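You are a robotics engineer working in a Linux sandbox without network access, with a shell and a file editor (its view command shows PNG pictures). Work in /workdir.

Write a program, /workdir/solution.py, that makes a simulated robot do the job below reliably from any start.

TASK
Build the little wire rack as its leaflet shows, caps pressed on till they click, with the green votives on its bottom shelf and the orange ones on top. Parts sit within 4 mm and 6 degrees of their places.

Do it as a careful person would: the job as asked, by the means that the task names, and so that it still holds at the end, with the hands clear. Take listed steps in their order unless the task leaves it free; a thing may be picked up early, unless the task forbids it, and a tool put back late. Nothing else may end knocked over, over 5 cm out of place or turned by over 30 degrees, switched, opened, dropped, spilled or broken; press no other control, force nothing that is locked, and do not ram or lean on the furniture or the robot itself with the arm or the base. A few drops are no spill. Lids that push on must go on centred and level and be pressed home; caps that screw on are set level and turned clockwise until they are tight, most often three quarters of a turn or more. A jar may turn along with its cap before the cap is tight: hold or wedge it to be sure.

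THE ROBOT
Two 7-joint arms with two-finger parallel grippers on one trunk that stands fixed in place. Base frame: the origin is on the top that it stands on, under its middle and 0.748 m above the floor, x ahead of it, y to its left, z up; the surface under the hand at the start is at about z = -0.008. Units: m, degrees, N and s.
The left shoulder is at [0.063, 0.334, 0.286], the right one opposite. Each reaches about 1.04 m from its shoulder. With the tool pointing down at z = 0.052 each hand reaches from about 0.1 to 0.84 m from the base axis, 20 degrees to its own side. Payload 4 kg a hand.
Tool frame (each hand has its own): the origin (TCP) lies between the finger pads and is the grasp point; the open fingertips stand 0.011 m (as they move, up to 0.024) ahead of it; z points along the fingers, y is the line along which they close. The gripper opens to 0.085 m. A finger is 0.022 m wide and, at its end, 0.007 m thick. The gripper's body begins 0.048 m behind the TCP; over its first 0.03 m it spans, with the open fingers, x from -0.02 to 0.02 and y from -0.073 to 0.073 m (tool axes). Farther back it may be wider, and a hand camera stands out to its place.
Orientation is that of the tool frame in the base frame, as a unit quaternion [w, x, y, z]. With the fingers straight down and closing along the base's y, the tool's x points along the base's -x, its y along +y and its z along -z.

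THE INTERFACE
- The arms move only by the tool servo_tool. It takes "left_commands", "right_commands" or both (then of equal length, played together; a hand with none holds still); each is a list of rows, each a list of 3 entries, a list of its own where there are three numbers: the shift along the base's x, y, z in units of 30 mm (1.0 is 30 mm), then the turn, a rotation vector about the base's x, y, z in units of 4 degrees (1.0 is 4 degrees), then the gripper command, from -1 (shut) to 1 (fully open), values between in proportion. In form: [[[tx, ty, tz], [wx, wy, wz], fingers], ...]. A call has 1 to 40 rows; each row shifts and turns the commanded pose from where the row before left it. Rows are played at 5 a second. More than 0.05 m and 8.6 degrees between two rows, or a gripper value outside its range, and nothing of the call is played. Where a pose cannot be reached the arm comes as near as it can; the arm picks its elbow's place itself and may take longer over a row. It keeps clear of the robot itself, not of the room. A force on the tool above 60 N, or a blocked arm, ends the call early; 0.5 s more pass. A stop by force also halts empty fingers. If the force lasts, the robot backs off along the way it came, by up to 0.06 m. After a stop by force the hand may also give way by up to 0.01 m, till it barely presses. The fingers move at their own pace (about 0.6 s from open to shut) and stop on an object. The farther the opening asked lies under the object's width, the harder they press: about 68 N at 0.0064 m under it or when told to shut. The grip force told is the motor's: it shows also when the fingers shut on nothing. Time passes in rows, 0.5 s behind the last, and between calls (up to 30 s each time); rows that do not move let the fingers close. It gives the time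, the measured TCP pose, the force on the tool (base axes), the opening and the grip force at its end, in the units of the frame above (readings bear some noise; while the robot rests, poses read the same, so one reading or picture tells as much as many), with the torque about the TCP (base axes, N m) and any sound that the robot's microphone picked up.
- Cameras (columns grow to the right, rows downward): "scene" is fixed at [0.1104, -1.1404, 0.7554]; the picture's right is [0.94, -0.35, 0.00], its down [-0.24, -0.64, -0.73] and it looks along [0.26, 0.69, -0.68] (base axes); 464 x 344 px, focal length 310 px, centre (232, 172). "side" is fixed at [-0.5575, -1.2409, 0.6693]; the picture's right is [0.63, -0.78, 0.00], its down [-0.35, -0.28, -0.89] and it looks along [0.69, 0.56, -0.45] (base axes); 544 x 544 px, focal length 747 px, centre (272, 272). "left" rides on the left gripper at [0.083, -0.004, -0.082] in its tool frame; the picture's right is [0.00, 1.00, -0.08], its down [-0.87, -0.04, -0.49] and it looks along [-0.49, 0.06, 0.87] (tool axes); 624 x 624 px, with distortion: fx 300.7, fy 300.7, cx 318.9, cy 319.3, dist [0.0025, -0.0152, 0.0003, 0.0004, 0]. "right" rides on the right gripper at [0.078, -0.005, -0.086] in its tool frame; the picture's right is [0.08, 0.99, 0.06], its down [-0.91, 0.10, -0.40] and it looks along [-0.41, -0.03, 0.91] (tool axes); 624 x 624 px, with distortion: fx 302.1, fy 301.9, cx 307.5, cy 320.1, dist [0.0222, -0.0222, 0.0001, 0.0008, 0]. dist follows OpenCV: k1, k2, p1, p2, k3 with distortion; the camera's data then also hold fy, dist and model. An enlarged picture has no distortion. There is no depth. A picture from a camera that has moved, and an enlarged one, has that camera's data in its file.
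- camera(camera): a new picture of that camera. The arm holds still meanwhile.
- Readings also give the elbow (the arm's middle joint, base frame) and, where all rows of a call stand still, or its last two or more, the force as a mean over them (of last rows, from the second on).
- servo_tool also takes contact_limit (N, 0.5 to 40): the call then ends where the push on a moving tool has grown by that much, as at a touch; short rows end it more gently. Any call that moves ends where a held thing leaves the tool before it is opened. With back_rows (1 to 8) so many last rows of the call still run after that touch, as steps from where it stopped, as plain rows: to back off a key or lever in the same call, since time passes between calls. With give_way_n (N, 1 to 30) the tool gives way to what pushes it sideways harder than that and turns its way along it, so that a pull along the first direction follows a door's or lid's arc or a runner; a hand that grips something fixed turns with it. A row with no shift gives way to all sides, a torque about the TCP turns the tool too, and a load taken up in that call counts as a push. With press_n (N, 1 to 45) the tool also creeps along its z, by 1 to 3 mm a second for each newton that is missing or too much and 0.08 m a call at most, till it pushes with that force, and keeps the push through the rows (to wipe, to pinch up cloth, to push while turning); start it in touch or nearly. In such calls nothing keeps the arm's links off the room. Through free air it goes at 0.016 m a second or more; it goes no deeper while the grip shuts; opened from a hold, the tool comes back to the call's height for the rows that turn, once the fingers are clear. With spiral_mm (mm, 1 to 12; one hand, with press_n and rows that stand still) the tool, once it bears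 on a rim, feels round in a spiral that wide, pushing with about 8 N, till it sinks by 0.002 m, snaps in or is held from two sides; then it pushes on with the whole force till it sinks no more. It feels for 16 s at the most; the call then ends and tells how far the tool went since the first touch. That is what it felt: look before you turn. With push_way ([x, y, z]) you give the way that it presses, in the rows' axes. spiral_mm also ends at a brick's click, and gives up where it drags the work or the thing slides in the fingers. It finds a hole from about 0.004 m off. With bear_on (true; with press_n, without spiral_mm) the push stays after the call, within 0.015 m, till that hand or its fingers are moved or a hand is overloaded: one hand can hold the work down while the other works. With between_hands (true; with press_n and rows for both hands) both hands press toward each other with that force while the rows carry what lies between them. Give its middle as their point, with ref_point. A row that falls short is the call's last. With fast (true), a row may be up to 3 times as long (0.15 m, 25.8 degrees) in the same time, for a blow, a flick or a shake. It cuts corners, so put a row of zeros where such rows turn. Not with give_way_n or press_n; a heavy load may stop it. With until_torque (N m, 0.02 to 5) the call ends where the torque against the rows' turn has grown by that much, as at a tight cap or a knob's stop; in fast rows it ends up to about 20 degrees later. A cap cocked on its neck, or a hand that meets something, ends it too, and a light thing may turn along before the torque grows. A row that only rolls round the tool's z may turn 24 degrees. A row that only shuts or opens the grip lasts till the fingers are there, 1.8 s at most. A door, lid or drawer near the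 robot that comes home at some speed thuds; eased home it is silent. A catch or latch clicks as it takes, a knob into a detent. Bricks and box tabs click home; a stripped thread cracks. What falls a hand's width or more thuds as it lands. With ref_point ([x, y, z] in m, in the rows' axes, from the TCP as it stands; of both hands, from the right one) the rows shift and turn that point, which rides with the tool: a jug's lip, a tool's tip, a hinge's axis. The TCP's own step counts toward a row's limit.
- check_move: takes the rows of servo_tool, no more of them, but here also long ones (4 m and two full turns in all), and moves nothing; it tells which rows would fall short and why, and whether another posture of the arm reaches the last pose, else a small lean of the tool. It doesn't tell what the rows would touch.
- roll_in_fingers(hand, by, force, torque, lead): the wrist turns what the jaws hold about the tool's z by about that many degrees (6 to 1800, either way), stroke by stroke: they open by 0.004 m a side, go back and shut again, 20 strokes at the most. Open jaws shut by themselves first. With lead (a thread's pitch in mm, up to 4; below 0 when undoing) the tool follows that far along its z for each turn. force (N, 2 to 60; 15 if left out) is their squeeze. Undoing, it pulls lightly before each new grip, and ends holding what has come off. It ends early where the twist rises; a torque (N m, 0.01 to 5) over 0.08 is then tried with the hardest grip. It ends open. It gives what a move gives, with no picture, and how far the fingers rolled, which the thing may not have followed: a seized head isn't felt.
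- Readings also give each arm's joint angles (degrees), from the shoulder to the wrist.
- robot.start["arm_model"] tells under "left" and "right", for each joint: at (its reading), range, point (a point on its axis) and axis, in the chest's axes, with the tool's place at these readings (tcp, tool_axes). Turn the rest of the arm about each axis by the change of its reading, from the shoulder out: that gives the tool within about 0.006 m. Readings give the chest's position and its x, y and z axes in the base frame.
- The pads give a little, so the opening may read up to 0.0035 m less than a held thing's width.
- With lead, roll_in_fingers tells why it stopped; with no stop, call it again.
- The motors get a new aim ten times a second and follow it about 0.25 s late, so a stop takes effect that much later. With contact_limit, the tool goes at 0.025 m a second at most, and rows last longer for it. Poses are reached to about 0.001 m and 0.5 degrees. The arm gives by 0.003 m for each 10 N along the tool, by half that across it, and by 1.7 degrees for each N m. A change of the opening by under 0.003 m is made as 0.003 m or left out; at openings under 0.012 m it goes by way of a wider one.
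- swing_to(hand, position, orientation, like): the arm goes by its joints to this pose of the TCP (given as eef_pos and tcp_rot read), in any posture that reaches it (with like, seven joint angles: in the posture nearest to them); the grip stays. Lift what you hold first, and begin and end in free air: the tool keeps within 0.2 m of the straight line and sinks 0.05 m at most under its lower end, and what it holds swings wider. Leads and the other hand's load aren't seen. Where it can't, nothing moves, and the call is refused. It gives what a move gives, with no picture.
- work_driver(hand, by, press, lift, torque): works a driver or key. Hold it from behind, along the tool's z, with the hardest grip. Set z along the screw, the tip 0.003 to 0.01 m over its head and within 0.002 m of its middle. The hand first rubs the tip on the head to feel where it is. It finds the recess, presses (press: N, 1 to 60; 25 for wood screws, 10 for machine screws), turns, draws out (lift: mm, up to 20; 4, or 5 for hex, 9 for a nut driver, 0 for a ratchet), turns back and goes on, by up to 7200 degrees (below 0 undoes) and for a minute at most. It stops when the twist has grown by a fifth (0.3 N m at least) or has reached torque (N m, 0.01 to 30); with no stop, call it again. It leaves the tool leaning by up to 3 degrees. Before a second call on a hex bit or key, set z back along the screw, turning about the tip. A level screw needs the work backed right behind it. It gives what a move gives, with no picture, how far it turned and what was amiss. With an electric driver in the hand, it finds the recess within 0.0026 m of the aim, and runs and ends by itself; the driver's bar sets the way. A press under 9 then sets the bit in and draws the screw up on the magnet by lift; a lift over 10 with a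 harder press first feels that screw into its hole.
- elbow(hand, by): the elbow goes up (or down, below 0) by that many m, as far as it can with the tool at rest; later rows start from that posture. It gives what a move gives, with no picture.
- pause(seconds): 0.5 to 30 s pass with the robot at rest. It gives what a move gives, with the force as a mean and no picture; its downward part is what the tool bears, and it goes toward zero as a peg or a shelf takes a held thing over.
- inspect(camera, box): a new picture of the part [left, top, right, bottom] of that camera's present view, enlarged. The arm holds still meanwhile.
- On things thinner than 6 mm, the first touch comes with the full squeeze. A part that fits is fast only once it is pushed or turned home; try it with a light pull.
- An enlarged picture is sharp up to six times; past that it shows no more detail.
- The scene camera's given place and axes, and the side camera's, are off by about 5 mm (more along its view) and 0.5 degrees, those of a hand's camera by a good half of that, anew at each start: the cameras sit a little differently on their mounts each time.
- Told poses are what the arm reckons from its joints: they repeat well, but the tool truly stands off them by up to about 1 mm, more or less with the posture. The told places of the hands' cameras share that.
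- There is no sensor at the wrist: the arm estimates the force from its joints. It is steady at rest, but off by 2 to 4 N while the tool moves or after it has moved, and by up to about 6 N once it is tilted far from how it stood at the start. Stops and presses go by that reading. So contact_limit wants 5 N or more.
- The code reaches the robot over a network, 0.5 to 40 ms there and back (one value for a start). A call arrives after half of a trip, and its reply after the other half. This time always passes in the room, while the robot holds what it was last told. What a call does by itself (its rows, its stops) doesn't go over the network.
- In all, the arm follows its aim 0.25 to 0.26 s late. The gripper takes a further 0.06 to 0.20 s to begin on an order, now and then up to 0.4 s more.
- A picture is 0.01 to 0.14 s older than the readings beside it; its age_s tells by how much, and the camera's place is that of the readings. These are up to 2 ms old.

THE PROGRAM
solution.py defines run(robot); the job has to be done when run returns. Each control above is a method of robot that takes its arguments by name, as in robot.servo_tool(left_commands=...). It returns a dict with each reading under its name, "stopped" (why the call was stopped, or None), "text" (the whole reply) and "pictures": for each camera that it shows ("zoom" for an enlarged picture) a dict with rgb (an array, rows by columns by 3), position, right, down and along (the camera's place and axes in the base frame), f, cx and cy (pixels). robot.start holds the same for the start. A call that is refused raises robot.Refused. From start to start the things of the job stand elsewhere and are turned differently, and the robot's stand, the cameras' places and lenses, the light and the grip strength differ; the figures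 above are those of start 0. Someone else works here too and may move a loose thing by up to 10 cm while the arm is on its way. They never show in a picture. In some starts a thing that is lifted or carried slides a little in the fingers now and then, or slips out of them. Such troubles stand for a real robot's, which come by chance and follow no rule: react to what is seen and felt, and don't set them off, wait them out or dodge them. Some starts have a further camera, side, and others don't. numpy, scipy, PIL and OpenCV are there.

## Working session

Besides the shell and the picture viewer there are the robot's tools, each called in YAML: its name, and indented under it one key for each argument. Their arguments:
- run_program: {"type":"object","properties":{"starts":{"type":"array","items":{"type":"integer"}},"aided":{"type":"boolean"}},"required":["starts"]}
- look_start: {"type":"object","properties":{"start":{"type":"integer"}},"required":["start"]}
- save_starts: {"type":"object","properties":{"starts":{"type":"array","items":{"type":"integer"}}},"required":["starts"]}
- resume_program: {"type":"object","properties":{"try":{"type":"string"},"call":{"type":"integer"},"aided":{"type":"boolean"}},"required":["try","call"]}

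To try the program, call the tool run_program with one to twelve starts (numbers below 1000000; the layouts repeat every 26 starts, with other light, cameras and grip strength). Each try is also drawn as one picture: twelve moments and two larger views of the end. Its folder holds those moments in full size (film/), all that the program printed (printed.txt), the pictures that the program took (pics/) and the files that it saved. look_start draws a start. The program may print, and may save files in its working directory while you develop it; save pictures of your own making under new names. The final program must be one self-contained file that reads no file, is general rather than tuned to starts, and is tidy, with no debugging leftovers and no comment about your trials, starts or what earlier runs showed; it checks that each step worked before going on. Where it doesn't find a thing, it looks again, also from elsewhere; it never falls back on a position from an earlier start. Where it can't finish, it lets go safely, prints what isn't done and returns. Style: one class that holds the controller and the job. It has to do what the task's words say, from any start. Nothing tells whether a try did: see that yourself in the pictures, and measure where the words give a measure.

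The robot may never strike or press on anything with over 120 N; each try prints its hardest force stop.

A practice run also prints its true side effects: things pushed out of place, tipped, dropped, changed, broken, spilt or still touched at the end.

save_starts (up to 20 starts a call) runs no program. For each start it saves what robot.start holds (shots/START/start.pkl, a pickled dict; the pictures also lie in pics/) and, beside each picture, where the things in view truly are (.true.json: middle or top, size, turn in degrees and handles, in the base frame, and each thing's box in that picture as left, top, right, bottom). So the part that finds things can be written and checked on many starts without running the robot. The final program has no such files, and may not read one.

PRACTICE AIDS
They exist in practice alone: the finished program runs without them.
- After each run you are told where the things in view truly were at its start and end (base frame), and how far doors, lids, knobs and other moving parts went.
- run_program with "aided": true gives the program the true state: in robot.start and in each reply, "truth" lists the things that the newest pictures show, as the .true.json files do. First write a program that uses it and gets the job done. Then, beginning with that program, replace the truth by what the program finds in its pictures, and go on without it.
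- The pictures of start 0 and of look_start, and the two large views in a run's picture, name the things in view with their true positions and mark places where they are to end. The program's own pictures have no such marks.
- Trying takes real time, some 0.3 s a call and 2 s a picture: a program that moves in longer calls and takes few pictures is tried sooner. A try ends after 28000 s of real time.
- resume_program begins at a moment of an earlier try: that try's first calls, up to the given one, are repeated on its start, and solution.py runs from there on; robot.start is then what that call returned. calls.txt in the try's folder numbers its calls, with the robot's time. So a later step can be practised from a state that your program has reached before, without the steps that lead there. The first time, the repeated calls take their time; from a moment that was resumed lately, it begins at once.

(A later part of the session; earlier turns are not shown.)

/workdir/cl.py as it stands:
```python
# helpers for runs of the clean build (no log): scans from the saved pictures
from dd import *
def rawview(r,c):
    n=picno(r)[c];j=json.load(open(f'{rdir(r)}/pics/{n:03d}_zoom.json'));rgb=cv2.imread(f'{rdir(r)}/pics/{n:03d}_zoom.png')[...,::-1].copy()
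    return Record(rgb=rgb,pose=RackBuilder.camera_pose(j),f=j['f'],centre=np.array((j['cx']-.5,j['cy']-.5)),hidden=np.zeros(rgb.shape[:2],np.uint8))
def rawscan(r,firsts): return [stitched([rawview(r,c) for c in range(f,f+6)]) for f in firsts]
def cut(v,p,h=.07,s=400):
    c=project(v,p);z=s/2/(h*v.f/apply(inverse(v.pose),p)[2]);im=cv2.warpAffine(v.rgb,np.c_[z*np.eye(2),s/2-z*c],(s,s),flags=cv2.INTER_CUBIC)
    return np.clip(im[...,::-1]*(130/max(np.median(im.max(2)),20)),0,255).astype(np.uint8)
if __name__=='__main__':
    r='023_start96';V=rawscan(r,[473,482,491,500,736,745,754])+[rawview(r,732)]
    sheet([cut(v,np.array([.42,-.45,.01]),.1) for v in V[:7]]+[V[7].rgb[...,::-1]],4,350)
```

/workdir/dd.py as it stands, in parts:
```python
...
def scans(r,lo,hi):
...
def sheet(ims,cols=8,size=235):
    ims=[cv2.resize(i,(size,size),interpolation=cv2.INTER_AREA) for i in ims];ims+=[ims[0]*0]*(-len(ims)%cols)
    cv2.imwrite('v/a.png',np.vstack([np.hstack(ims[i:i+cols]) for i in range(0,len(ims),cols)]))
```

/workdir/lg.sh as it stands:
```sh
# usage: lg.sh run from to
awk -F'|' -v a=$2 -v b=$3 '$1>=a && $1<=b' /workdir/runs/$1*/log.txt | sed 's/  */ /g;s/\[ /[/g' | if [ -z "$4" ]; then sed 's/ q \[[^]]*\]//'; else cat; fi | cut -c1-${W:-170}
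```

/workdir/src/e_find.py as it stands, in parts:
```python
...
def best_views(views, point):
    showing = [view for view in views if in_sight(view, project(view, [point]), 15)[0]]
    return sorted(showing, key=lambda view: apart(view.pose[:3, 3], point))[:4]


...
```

```bash
cd /workdir; grep -E "PLAN|DROP|PRINT|CAND|SEAT" runs/028_start97/log.txt | cut -c1-130; grep -A1 SURVEY runs/028_start97/log.txt | grep -o -E "^[0-9]+\|[0-9]+|\('lo'[^)]*\)" | tr '\n' ' '; echo; c=$(grep "ASIDE" runs/028_start97/log.txt | head -1 | cut -d'|' -f1); sh lg.sh 028_start97 $c $((c+14)) | grep -v -E "SURVEY|CAND|\[\(" | cut -c1-150
```

```text
129|109 PLAN long post left [ 460.3 -185.0   10.5] cost 0.6 tilt 9 9 part 0 0 
146|137 SEAT True [-0.1 -0.3  1.2]
149|141 PLAN long post left [ 451.1 -141.6   10.3] cost 0.0 tilt 0 0 part 0 0 
159|156 DROP long post [ 449.9 -141.5  157.4] 0.67
160|159 PRINT Setback: injected; looking again.
203|191 CAND long post 2 near [('25', 410, -147, 67, 'up'), ('-8', 339, -37, 67, 'up'), ('-13', 273, -320, 67, 'up'), ('-15', 636,
203|191 CAND short post 1 near [('25', 421, -183, 54, 'up'), ('5', 409, -148, 57, 'up'), ('-6', 329, -134, 54, 'up')] cpu 65
215|238 PLAN long post left [ 410.4 -147.1   10.1] cost 0.0 tilt 0 0 part 0 0 
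232|265 SEAT True [ 0.2 -0.9  0.2]
235|269 PLAN long post right [ 439.6 -334.8   10.4] cost 0.7 tilt 0 0 part 0 0 
257|322 SEAT True [-0.0 -0.5  0.6]
373|408 CAND shelf 2 all [('34', 227, -11, 3, 'up'), ('33', 114, -509, 3, 'up'), ('6', 412, 54, 3, 'up'), ('0', 304, -456, 3, 'up'
373|408 CAND long post 1 all [('-15', 15, -609, 67, 'up'), ('-17', 550, -575, 67, 'up'), ('-18', 614, -513, 67, 'up')] cpu 234
373|408 CAND short post 4 all [('33', 421, -183, 54, 'up'), ('26', 474, -335, 54, 'up'), ('24', 460, -368, 54, 'up'), ('23', 428, 
373|408 CAND votive 4 all [('36', 434, 12, 20, 'up'), ('34', 490, 130, 20, 'up'), ('31', 409, 86, 20, 'up'), ('30', 454, -253, 20,
373|408 CAND cap 4 all [('37', 375, -312, 7, 'up'), ('35', 558, -554, 7, 'up'), ('33', 613, -534, 7, 'up'), ('30', 358, -535, 7, '
373|408 CAND rail 2 all [('36', 437, -476, 21, 'up'), ('33', 474, -478, 21, 'up'), ('-8', 136, -317, 21, 'up'), ('-12', 319, -239,
497|513 CAND shelf 2 all [('35', 114, -509, 3, 'up'), ('32', 227, -11, 3, 'up'), ('5', 412, 54, 3, 'up'), ('2', 304, -456, 3, 'up'
497|513 CAND long post 1 all [('-8', 311, 73, 67, 'up'), ('-11', 612, 524, 67, 'up'), ('-12', 607, -540, 67, 'up')] cpu 336
497|513 CAND short post 4 all [('26', 427, -372, 54, 'up'), ('25', 460, -368, 54, 'up'), ('25', 474, -335, 54, 'up'), ('24', 421, 
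497|513 CAND votive 4 all [('35', 434, 12, 20, 'up'), ('31', 409, 86, 20, 'up'), ('30', 454, -253, 20, 'up'), ('27', 490, 130, 20,
497|513 CAND cap 4 all [('33', 375, -312, 7, 'up'), ('31', 558, -554, 7, 'up'), ('31', 358, -535, 7, 'up'), ('30', 613, -534, 7, '
497|513 CAND rail 2 all [('37', 474, -478, 21, 'up'), ('31', 437, -475, 21, 'up'), ('-16', 80, -407, 21, 'up'), ('-20', -45, -91, 
497|513 PLAN long post right [ 501.8 -173.1    4.2] cost 11.0 tilt 15 0 part 90 90 ASIDE
509|566 PRINT Setback: a long post slipped out of the fingers; looking again.
547|588 CAND long post 1 near [('-7', 339, -35, 67, 'up'), ('-13', 330, -130, 67, 'up'), ('-15', 389, -315, 67, 'up')] cpu 383
559|635 PRINT Stopped: no long post is to be seen where a hand can take it.
563|643 PRINT Not done: 1 x long post not fitted, 2 x green votive not fitted, 1 x shelf not fitted, 4 x short post not fitted, 1 
122|81 ('lo', 64) ('lo', 61) ('lo', 60) ('lo', 59) 122|81 ('lo', 411, -147) ('lo', 451, -142) ('lo', 440, -335) ('lo', 460, -185) 203|191 ('lo', 60) ('lo', 63) ('lo', 61) 203|191 ('lo', 440, -335) ('lo', 410, -147) ('lo', 505, -174) 373|408 ('lo', 65) 373|408 ('lo', 506, -175) 497|513 ('lo', 65) 497|513 ('lo', 502, -173) 547|588 ('lo', 70) 547|588 ('lo', 507, -177) 
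497|513 PLAN long post right [501.8 -173.1 4.2] cost 11.0 tilt 15 0 part 90 90 ASIDE
498|544 servo l [297.7 130.6 340.6] F [1.0 -1.8 -0.8] w 18.9 0.1 
499|546 swing l [387.2 316.1 380.0] F [0.4 -2.0 -2.4] w 18.9 0.0 
500|549 swing l [338.4 525.2 419.7] F [0.5 -2.3 -1.1] w 18.9 0.1 
501|550 servo l [338.5 525.2 421.0] F [0.4 -2.6 -1.2] w 18.9 0.1 
502|551 servo r [90.4 -668.5 420.5] F [-1.5 -1.5 -0.3] w 18.9 0.1 
503|554 swing r [409.5 -556.4 307.1] F [-0.7 -1.6 -0.9] w 18.9 0.1 
504|557 swing r [482.4 -158.4 200.0] F [-1.8 -2.2 -1.3] w 18.9 0.0 
505|559 servo r [482.7 -159.5 82.6] F [-1.6 -0.8 -1.2] w 18.9 0.0 
506|561 servo r [487.7 -159.8 62.6] F [-1.8 -1.8 -2.4] w 18.9 0.0 
507|564 servo r [498.2 -162.0 24.9] F [0.0 -0.1 -2.9] w 18.9 0.1 
508|565 servo r [498.1 -162.0 24.8] F [-0.3 0.0 -2.7] w 14.8 48.8 
509|566 servo r [497.8 -162.0 49.3] F [-1.0 0.2 -2.6] w 0.0 40.5 * {'stopped': 'the held thing left the tool; the comman'}
509|566 !! pick a long post slipped out of the fingers
509|566 PRINT Setback: a long post slipped out of the fingers; looking again.
510|568 servo r [497.9 -161.8 49.7] F [-0.5 0.3 -2.3] w 20.0 0.1 
511|570 servo r [481.7 -158.9 106.8] F [-1.6 -1.9 -2.6] w 20.0 0.1 
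```

```bash
cd /workdir && python - <<'EOF'
from cl import *
r='028_start97';p=np.array([.511,-.12,.004]);sheet([cut(best_views(scans(r,a,b),p)[0],p,.1) for a,b in((160,203),(511,547))],2,330)
EOF
ls runs/028_start97/st | tr '\n' ' '
```

```text
129.pkl 149.pkl 162.pkl 215.pkl 235.pkl 497.pkl 511.pkl 
```

View /workdir/v/a.png

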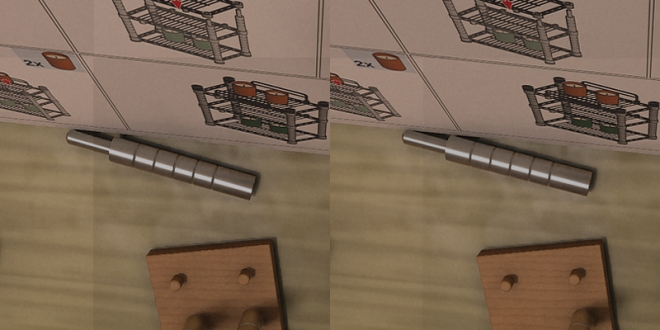

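```bash
cd /workdir && cat mk.sh && cat cfg.txt && wc -l src/*.py
```

```text
cd /workdir; if [ "$1" = final ]; then cat src/*.py > solution.py; else cat src/*.py dbg.py $1 > solution.py; fi; python -c "import solution"
{'drops': {97: [(0, 1), (5, 2)], 98: [(0, 2), (5, 3)], 99: [(1, 0), (4, 0)], 100: [(3, 3), (5, 1)], 101: [(2, 0), (7, 1)], 102: [(0, 2), (7, 0)], 103: [(1, 1), (5, 0)], 104: [(3, 1), (4, 0)], 105: [(2, 0), (5, 1)], 106: [(0, 2), (3, 1)], 107: [(5, 0), (7, 0)], 108: [(1, 0), (3, 0)], 109: [(0, 0), (5, 3)]}}    81 src/a_head.py
   282 src/b_edges.py
   236 src/c_parts.py
    78 src/d_hand.py
   437 src/e_find.py
   185 src/f_arm.py
   666 src/g_job.py
  1965 total
```

```bash
cd /workdir && cat src/g_job.py | sed -n 1,420p
```

```text
# ---------------------------------------------------------------- the job

ROUNDS = {"right": [(-10, 0), (-55, 0), (-95, 0), (-50, 1), (-24, 1), (2, 1), (28, 1), (32, 0)],
          "left": [(-2, 0), (-8, 1), (-35, 1), (-40, 0)]}
PARKED = {"right": -85, "left": 35}
SET_DOWN = Record(depth=0.0, leeway=0.01, marks=[])


class Setback(Exception):
    """Something has not worked as meant."""


class RackBuilder:
    def __init__(self, robot):
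        self.robot, self.troubles = robot, (Setback, robot.Refused, ArithmeticError, ValueError, cv2.error)
        self.hands = [Record(name=name, side=side, shoulder=np.array([0.06, -0.33 * side, 0.2857]), opening=0.085,
                             load=None, grip=None, hold=None, parked=False)
                      for name, side in (("right", 1), ("left", -1))]
        self.clicked, self.scans = False, 0
        self.note(robot.start)
        for hand in self.hands:
            picture = robot.start["pictures"][hand.name]
            hand.lens = picture["rgb"], picture["f"], (picture["cx"], picture["cy"])
            hand.mount = hand.told_mount = inverse(hand.tool) @ self.camera_pose(picture)
        self.table, self.scale, self.kit, self.steps = -0.005, None, None, None
        self.at_first = Record(views=[], middles=[], edges=[])
        self.rack, self.loose, self.fitted, self.unclicked = None, [], [], 0
        self.fixtures, self.holders, self.phantoms = trunk_blocks(), [], []

    # ------------------------------------------------------------ moving

    def note(self, reply):
        for hand in self.hands:
            if hand.name + "_eef_pos" in reply:
                axes = Rotation.from_quat(np.roll(reply[hand.name + "_tcp_rot"], -1)).as_matrix()
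                hand.tool = frame(reply[hand.name + "_eef_pos"], axes)
                hand.force, hand.width = np.array(reply[hand.name + "_ft_force"]), reply[hand.name + "_gripper_width"]
        self.clicked |= any(sound in str(reply.get("heard")) for sound in ("snap", "click"))

    def call(self, control, **arguments):
        reply = getattr(self.robot, control)(**arguments)
        self.note(reply)
        for hand in self.hands:
            if hand.load:
                hand.load.pose = hand.tool @ hand.hold
                if hand.width < hand.opening + MM:
                    name, hand.load = hand.load.kind.name, None
                    raise Setback(f"a {name} slipped out of the fingers")
        return reply

    def move(self, hand, *poses, step=0.03, rest=2, **limits):
        """Go straight through the poses; tells whether that went without a stop."""
        fingers, rows = min(hand.opening / 0.0425 - 1, 1.0), []
        for last, pose in zip((hand.tool, *poses), poses):
            shift, turn = (pose - last)[:3, 3], rotvec(pose[:3, :3] @ last[:3, :3].T) / DEG
            count = int(max(np.linalg.norm(shift) / step, np.linalg.norm(turn) / 4)) + 1
            rows += [[(shift / count / 0.03).tolist(), (turn / count / 4).tolist(), fingers]] * count
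        rows += [[[0, 0, 0], [0, 0, 0], fingers]] * rest
        return not any(self.call("servo_tool", **{hand.name + "_commands": rows[first:first + 40]}, **limits)["stopped"]
                       for first in range(0, len(rows), 40))

    def touch_down(self, hand, height):
        """Sink gently, to that height at most; tells whether the hand met something."""
        return not self.move(hand, shifted(hand.tool, (height - hand.tool[2, 3]) * Z), step=1.2 * MM, contact_limit=6)

    def set_fingers(self, hand, opening):
        if opening != hand.opening:
            hand.opening = opening
            self.move(hand, rest=3)

    def swing(self, hand, tool):
        """Go by the joints, or row by row where that is refused; tells whether that went without a stop."""
        angles = posture(hand, tool) / DEG * (hand.side, 1, 1, 1, -hand.side, 1, -hand.side)
        quaternion = np.roll(Rotation.from_matrix(tool[:3, :3]).as_quat(), 1)
        try:
            return not self.call("swing_to", hand=hand.name, position=tool[:3, 3].tolist(),
                                 orientation=quaternion.tolist(), like=angles.tolist())["stopped"]
        except self.robot.Refused:
            return self.move(hand, *sweep(hand, hand.tool, tool))

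    def other(self, hand):
        return self.hands[hand is self.hands[0]]

    def obstacles(self, *ignored):
        return self.fixtures + self.holders + blocks_of(*without(self.loose + self.fitted, *ignored))

    def fly(self, hand, goal):
        other = self.other(hand)
        balls = hand_balls(hand.width, hand.load and hand.load.kind, hand.hold)
        way = route(hand, hand.tool, goal, balls, self.obstacles(hand.load) + arm_blocks(other, other.tool), self.table)
        if way is None:
            raise Setback(f"the {hand.name} arm has no clear way")
        up, swings, down = way
        hand.parked = False
        if not (self.move(hand, *up, step=0.045, rest=0) and all(self.swing(hand, pose) for pose in swings)
                and self.move(hand, *down) and np.linalg.norm((hand.tool - goal)[:3, 3]) < 0.01):
            raise Setback(f"the {hand.name} arm was stopped on its way")

    @staticmethod
    def lookout(hand, degrees, radius, height, tilt=0.0):
        position = hand.shoulder * (1, 1, 0) + radius * bearing(degrees * DEG) + height * Z
        return frame(position, pointing(degrees * DEG, tilt))

    def parking(self, hand):
        return self.lookout(hand, PARKED[hand.name], 0.34, 0.42)

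    def park(self, hand):
        if not hand.parked:
            self.fly(hand, self.parking(hand))
            hand.parked = True

    def travel(self, hand, goal):
        self.park(self.other(hand))
        self.fly(hand, goal)

    # ------------------------------------------------------------ looking

    @staticmethod
    def camera_pose(picture):
        left, _, right = np.linalg.svd(np.array([picture["right"], picture["down"], picture["along"]]).T)
        return frame(picture["position"], left @ right)

    def picture(self, hand, box):
        picture = self.call("inspect", camera=hand.name, box=[int(edge) for edge in box])["pictures"]["zoom"]
        hand.tool = self.camera_pose(picture) @ inverse(hand.told_mount)
        return make_view(hand, picture["rgb"], picture["f"], (picture["cx"] - 0.5, picture["cy"] - 0.5))

    def zoom(self, hand, shape, pose, margin):
        """An enlarged view of the shape; None if too little of it is in sight."""
        wide = make_view(hand, *hand.lens)
        points, pixels, _ = outline(shape, pose, wide)
        if len(points) < max(12, 0.2 * len(shape.at)):
            return None
        low, high, size = pixels.min(0), pixels.max(0), len(wide.hidden)
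        depth = np.median(apply(inverse(wide.pose) @ pose, points)[:, 2])
        half = int(np.clip(max(high - low) / 2 + margin * wide.f / depth + 6, size / 12, size / 2))
        middle = np.clip((low + high) // 2, half, size - half)
        return self.picture(hand, [*(middle - half), *(middle + half)])

    def calibrate(self, hand):
        """Find how the camera sits on the hand, from its view of the open finger pads."""
        wide, views = make_view(hand, *hand.lens), []
        for pad in apply(hand.tool, np.array([(3, 45, -5), (3, -45, -5)]) * MM):
            half = int(0.03 * wide.f / apply(inverse(wide.pose), pad)[2])
            middle = np.clip(project(wide, pad).astype(int), half, len(wide.hidden) - half)
            views.append(self.picture(hand, [*(middle - half), *(middle + half)]))
            views[-1].pose, views[-1].hidden[:] = hand.told_mount, 0
        tool = find_tool(views)
        if tool is not None:
            hand.mount = inverse(tool) @ hand.told_mount

    def scan(self, around=None):
        """Sharp views of the table, or only around a point; each time from somewhat different places."""
        views, turn = [], (0, 11, -11)[self.scans % 3]
        self.scans += 1
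        stops = [(hand, self.lookout(hand, degrees + turn, 0.31 + 0.19 * far, 0.34, -5 * DEG * far))
                 for hand in self.hands for degrees, far in ROUNDS[hand.name]]
        if around is not None:
            nearest = np.argsort([apart(apply(tool, 0.08 * X), around) for _, tool in stops])[:4]
            stops = [stops[index] for index in sorted(nearest)]
        for hand, tool in stops:
            with contextlib.suppress(Setback):
                self.travel(hand, tool)
                if hand.mount is hand.told_mount and hand.width > 0.084:
                    self.calibrate(hand)
                views.append(stitched([self.picture(hand, (u, v, u + 224, v + 224))
                                       for v in (0, 200) for u in (0, 200, 400)]))
        return views

    def size_up(self, views):
        """Learn the kit's scale, the table's height and where the leaflets and the wall behind them stand."""
        rough = gauge(views, TABLE, self.table)
        fine = rough is not None and regauge(spot(views, make_kit(rough[0])["shelf"], TABLE, rough[1], [])[:2])
        if fine:
            self.scale, self.table = rough[0] * fine[0], fine[1]
            self.kit, self.steps = make_kit(self.scale), make_steps(self.scale)
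            boards = leaflets(views, TABLE, self.table)
            walls = [upright(board.pose[:3, 3], yaw_of(board.pose)) @ frame(0.28 * Y) for board in boards[:1]]
            self.fixtures += boards + [block(wall, -1, 1, (1.5, 0.2)) for wall in walls]

    def missing(self, name):
        return COUNTS[name] - sum(part.kind.name == name for part in self.loose + self.fitted)

    def note_holder(self, views, part):
        """The blocks that posts and rails wait on stay in the way after these have left them."""
        k, rests = self.scale * MM, part.kind.rests
        if not rests or abs(part.pose[2, 3] - self.table - rests) > 3 * MM:
            return
        if part.kind.name == "rail":
            self.holders.append(block(part.pose @ frame(20 * k * Y), -rests, LEG * k, (81 * k, 36 * k)))
            return
        if clearance(part.pose[None, :3, 3], self.holders) > 4 * MM:
            self.holders.append(holder_of(views, part, self.scale) or block(part.pose, -rests, 0, rounding=0.02))
        self.holders.append(block(part.pose, 0, STUD * k, rounding=5 * MM))

    def candidates(self, views, kind, around):
        """What may be the missing parts of a kind: standing as at the start or, once work has begun, anyhow."""
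        area, known = area_around(around), self.loose + self.fitted
        found = spot(views, kind, area, self.table, known)
        if not self.rack or sum(margin(part) > 0.15 for part in found) >= self.missing(kind.name):
            return found
        step = next(step for step in self.steps if len(step.done) < len(step.places))
        deck, top = (self.rack.pose @ step.places[0])[2, 3], area_around(self.rack.pose[:3, 3], 0.14)
        for where, level in (area, self.table + BLOCK * self.scale * MM * (not kind.rests)), (top, deck):
            found += spot(views, amended(kind, waiting=kind.marks), where, level - kind.rests, known)
        for where, level in ((area, self.table), (top, deck)) if kind.fallen else ():
            found += seek(views, kind.fallen, where, level, (90, 180) if around is None else range(15, 181, 15))
        return found

    def credible(self, part, last):
        """Weigh a candidate by where the lost part was last and by earlier tries; tells whether it can be that part."""
        middle = middle_of(part)
        part.match -= 0.05 * sum(apart(part.pose[:3, 3], point) < 0.008 for point in self.phantoms)
        if last is not None and apart(middle, last[:3, 3]) < 0.04 and part.pose[:3, 2] @ last[:3, 2] > 0.7:
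            part.match += 0.08 * (not part.kind.waiting)
        return clearance(middle[None], self.fixtures) > -5 * MM and (part.kind.waiting or margin(part) > 0)

    def foreign(self, part):
        """Whether the candidate is some other thing, which stood apart from the kit before the work began."""
        first = self.at_first
        return first.edges and beyond(first.edges, middle_of(part)) > 0.04 and trace_of(part, first.views) > 0.25

    def survey(self, last=None):
        """Find the parts whose places are unknown: first around a lost part's last pose, then all over the table."""
        near = None if last is None else last[:3, 3]
        for around, needed in (near, 0.04), (None, 0), (near, -0.04), (None, -0.08):
            views = self.scan(around)
            if not self.kit:
                self.size_up(views)
                self.at_first.views = [halved(view) for view in views]
            for names in LOOK_ALIKES if self.kit else ():
                found = [part for name in filter(self.missing, names)
                         for part in self.candidates(views, self.kit[name], around) if self.credible(part, last)]
                for part in likeliest(found, self.loose + self.fitted):
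                    if self.missing(part.kind.name) and margin(part) > needed and not self.foreign(part):
                        self.loose.append(part)
                        self.note_holder(views, part)
            del views
            if not any(map(self.missing, COUNTS)):
                return

    def find_again(self, lost):
        """Seek a part anew, along with those that stood in one holder with it."""
        self.loose = [part for part in without(self.loose, lost)
                      if not (part.kind.rests and lost.kind.rests and apart(part.pose[:3, 3], lost.pose[:3, 3]) < 0.1)]
        self.survey(lost.pose)

    def measure(self, hand, marks, pose, reach, slack, needed=1):
        """Sight the marks of a thing near the pose; gives its true pose, or None if too few of them show."""
        sightings = []
        for mark in marks:
            view = self.zoom(hand, mark.shape, pose @ frame(mark.offset), reach)
            seen = view and sight(view, mark, pose, reach, slack[3:] * (len(marks) == 1))
            if seen and seen.match > 0.35:
                sightings.append(seen)
        return consensus(pose, sightings, slack, needed)

    def feel(self, hand):
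        """Measure how the part sits in the fingers; tells whether it could be seen."""
        kind, pose = hand.load.kind, hand.tool @ hand.hold
        shots = [(view, mark) for mark in kind.held
                 if (view := self.zoom(hand, mark.shape, pose @ frame(mark.offset), 14 * MM))]
        held = held_pose(shots, kind, hand.tool @ hand.hold, hand.tool)
        if held is not None:
            hand.hold = inverse(hand.tool) @ held
        return held is not None

    def look_from_above(self, pose, middle, hands, turn=90):
        """Bring a camera over a point of a thing, to look at it across its length; gives the camera's hand."""
        options, blocks = [], self.obstacles()
        for hand in hands:
            balls = hand_balls(hand.width)
            for half, more, tilt in itertools.product((0, 180), range(-66, 90, 22), (0, 15, -15, 30, -30)):
                yaw = yaw_of(pose) + (turn + half + more) * DEG
                tool = frame(apply(pose, middle), pointing(yaw, tilt * DEG)) @ frame((-0.03, 0, -0.15))
                cost = strain(hand, tool) + abs(tilt) / 15 + max(abs(more) - 22, 0) / 8 + 0.3 * hand.parked
                for higher in (0, 0.05, 0.1, 0.15) if cost < np.inf else ():
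                    station = raised(hand, tool, tool[2, 3] + higher)
                    if room(hand, station, balls, blocks + column_blocks(self.other(hand)), 0.03) >= 0.03:
                        options.append((cost + 20 * higher + 0.1 * abs(wrap(yaw - yaw_of(hand.tool))), hand, station))
                        break
        if not options:
            raise Setback("no camera can be brought over the work")
        _, hand, tool = min(options, key=lambda option: option[0])
        self.travel(hand, tool)
        return hand

    def set_rack(self, pose):
        for part in self.fitted:
            part.pose = pose @ part.place

    def find_rack(self, step):
        """Measure where the rack stands, at the level that the step works on."""
        covers = blocks_of(*(amended(part, pose=part.place) for part in step.done))
        marks = [mark for mark in step.marks if clearance(mark.offset[None], covers) > MM]
        marks += [Record(shape=mark.shape, offset=apply(part.place, mark.offset))
                  for part in step.done for mark in part.kind.marks]
        middle = np.mean([mark.offset for mark in step.marks], axis=0)
        slack = STANDING * (1, 1, 6 if len(self.fitted) == 1 else 1, 1, 1, 1)
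        for turn in 90, 55, 125:
            hand = self.look_from_above(self.rack.pose, middle, self.hands, turn)
            pose = self.measure(hand, marks, self.rack.pose, 10 * MM, slack, needed=3)
            if pose is not None:
                self.set_rack(pose)
                return
            around = self.rack.pose[:3, 3]
            deck = max(part.place[2, 3] + part.kind.rings[0] for part in self.fitted if "shelf" in part.kind.name)
            kind = amended(self.rack.kind, waiting=marks, rings=(deck, self.rack.kind.rings[1]))
            for found in spot(self.scan(around), kind, area_around(around), self.table, self.loose)[:1]:
                if found.match > 0.35:
                    yaw = yaw_of(self.rack.pose)
                    self.set_rack(upright(found.pose[:3, 3], yaw + wrap(yaw_of(found.pose) - yaw, np.pi)))
        raise Setback("the rack is not to be found")

    # ------------------------------------------------------------ planning

    def choose(self, parts, place, coming=(), gone=()):
        """The part, the hand, the grip and the part's turns that make the move to the place easiest."""
        kind, best = parts[0].kind, Record(cost=np.inf)
        leaving = parts if len(parts) == 1 else []
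        for hand in sorted(self.hands, key=lambda hand: hand.parked):
            others = [*column_blocks(self.other(hand)), *coming]
            sites = [Record(part=part, pose=part.pose, blocks=self.obstacles(part, *gone) + others) for part in parts]
            goal = Record(pose=self.rack.pose @ place, blocks=self.obstacles(*leaving, *gone) + others)
            for grip in sorted(kind.grips, key=lambda grip: grip.cost):
                cost = grip.cost + 0.5 * hand.parked
                if not (cost < best.cost and all(handy_turns(kind, grip, site.pose) for site in (goal, sites[0]))
                        and takes(kind, grip)):
                    continue
                starts = stations(hand, kind, grip, sites, self.table, best.cost - cost)
                ends = starts and stations(hand, kind, grip, [goal], self.table, best.cost - cost)
                plans = [Record(cost=cost + start.cost + end.cost + 0.1 * abs(start.wrist - end.wrist), hand=hand,
                                part=start.site.part, grip=grip, spin=start.turn, place=place @ end.turn)
                         for end in ends for start in starts]
                for plan in sorted(plans, key=lambda plan: plan.cost)[:3]:
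                    if plan.cost < best.cost and self.passable(plan, gone):
                        best = plan
        return best

    def first_plan(self, parts, places):
        return next((plan for place in places if (plan := self.choose(parts, place)).cost < np.inf), None)

    def passable(self, plan, gone):
        """Whether the laden arm has a way from the part to the place, past the other arm where that parks."""
        start, end = plan.part.pose @ plan.spin @ plan.grip.pose, self.rack.pose @ plan.place @ plan.grip.pose
        other, laden = self.other(plan.hand), hand_balls(plan.grip.width, plan.part.kind, inverse(plan.grip.pose))
        blocks = self.obstacles(plan.part, *gone) + arm_blocks(other, self.parking(other))
        return bool(route(plan.hand, shifted(start, LIFT * Z), hovering(end), laden, blocks, self.table))

    def free_places(self):
        """A few places on the table, in the rack's frame, that lie among the kit's parts and have the most room."""
        blocks = self.obstacles() + [solid for hand in self.hands for solid in column_blocks(hand)]
        middle, rated, points = np.mean([solid.pose[:3, 3] for solid in self.holders], axis=0), [], []
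        for x, y in itertools.product(np.arange(-0.36, 0.37, 0.02), repeat=2):
            point = np.array([middle[0] + x, middle[1] + y, self.table])
            if beyond(self.at_first.middles, point) < 0:
                space = min(clearance(point[None] + 0.01 * Z, blocks, enough=0.08),
                            apart(point, self.rack.pose[:3, 3]) - 0.13,
                            *(apart(point, hand.shoulder) - 0.2 for hand in self.hands))
                if space > 0.035:
                    rated.append((space - 0.1 * np.hypot(x, y), point))
        for _, point in sorted(rated, key=lambda item: -item[0]):
            if all(apart(point, other) > 0.07 for other in points):
                points.append(point)
        return [inverse(self.rack.pose) @ frame(point) for point in points[:6]]

    # ------------------------------------------------------------ handling a part

    def locate(self, hand, part, marks, needed=1):
        slack = part.kind.slack * (1, 1, 4 if needed > 1 else 1, 1, 1, 1)
        pose = self.measure(hand, marks, part.pose, 8 * MM, slack, needed)
        if pose is None:
            self.phantoms.append(part.pose[:3, 3])
            raise Setback(f"a {part.kind.name} is not where it should be")
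        return pose

    def look_at(self, hand, part, marks, turn=90):
        self.look_from_above(part.pose, part.kind.whole.at.mean(0), [hand], turn)
        return self.locate(hand, part, marks, min(len(marks), 3))

    def approach(self, hand, part, station):
        """Bring the hand before the part, and measure from close by where that stands."""
        kind = part.kind
        if kind.waiting and len(kind.spins) == 2:
            part.pose = self.look_at(hand, part, kind.waiting)
        self.travel(hand, backed(part.pose @ station))
        if kind.waiting:
            pose = self.locate(hand, part, kind.held or kind.waiting)
            if len(kind.spins) > 2:
                part.pose = pose
            elif apart((pose @ station)[:3, 3], (part.pose @ station)[:3, 3]) > 2.5 * MM:
                raise Setback(f"a {kind.name} has moved")

    def grasp(self, hand, kind, grip, tool):
        """Slide the open fingers over the part and shut them. A grip that fails is less likely to be chosen again."""
        hand.grip, hand.opening = grip, grip.opening
        self.move(hand, backed(tool, 0.04), step=0.008)
        self.move(hand, tool, step=0.004, contact_limit=10)
        if np.linalg.norm((hand.tool - tool)[:3, 3]) < 2.5 * MM:
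            self.set_fingers(hand, grip.width - 5 * MM if kind.name == "votive" else 0.0)
            if max(grip.width - 4 * MM, MM) < hand.width < grip.widest:
                return
        for other in kind.grips:
            other.cost += 2 * (other.point == grip.point)
        raise Setback(f"the fingers got no hold on a {kind.name}")

    def pick(self, plan):
        hand, part, station = plan.hand, plan.part, plan.spin @ plan.grip.pose
        self.approach(hand, part, station)
        self.grasp(hand, part.kind, plan.grip, part.pose @ station)
        hand.load, hand.hold = part, inverse(hand.tool) @ part.pose @ plan.spin
        hand.hold[1, 3] = inverse(plan.grip.pose)[1, 3]
        plan.origin = inverse(self.rack.pose) @ part.pose @ plan.spin
        self.move(hand, shifted(hand.tool, LIFT * Z), step=0.006, rest=0)

    def press(self, hand, force, done):
        """Push down a little harder each time, without drifting sideways, till done() or the force is reached."""
        start, pushed = hand.tool[:3, 3], np.zeros(3)
```

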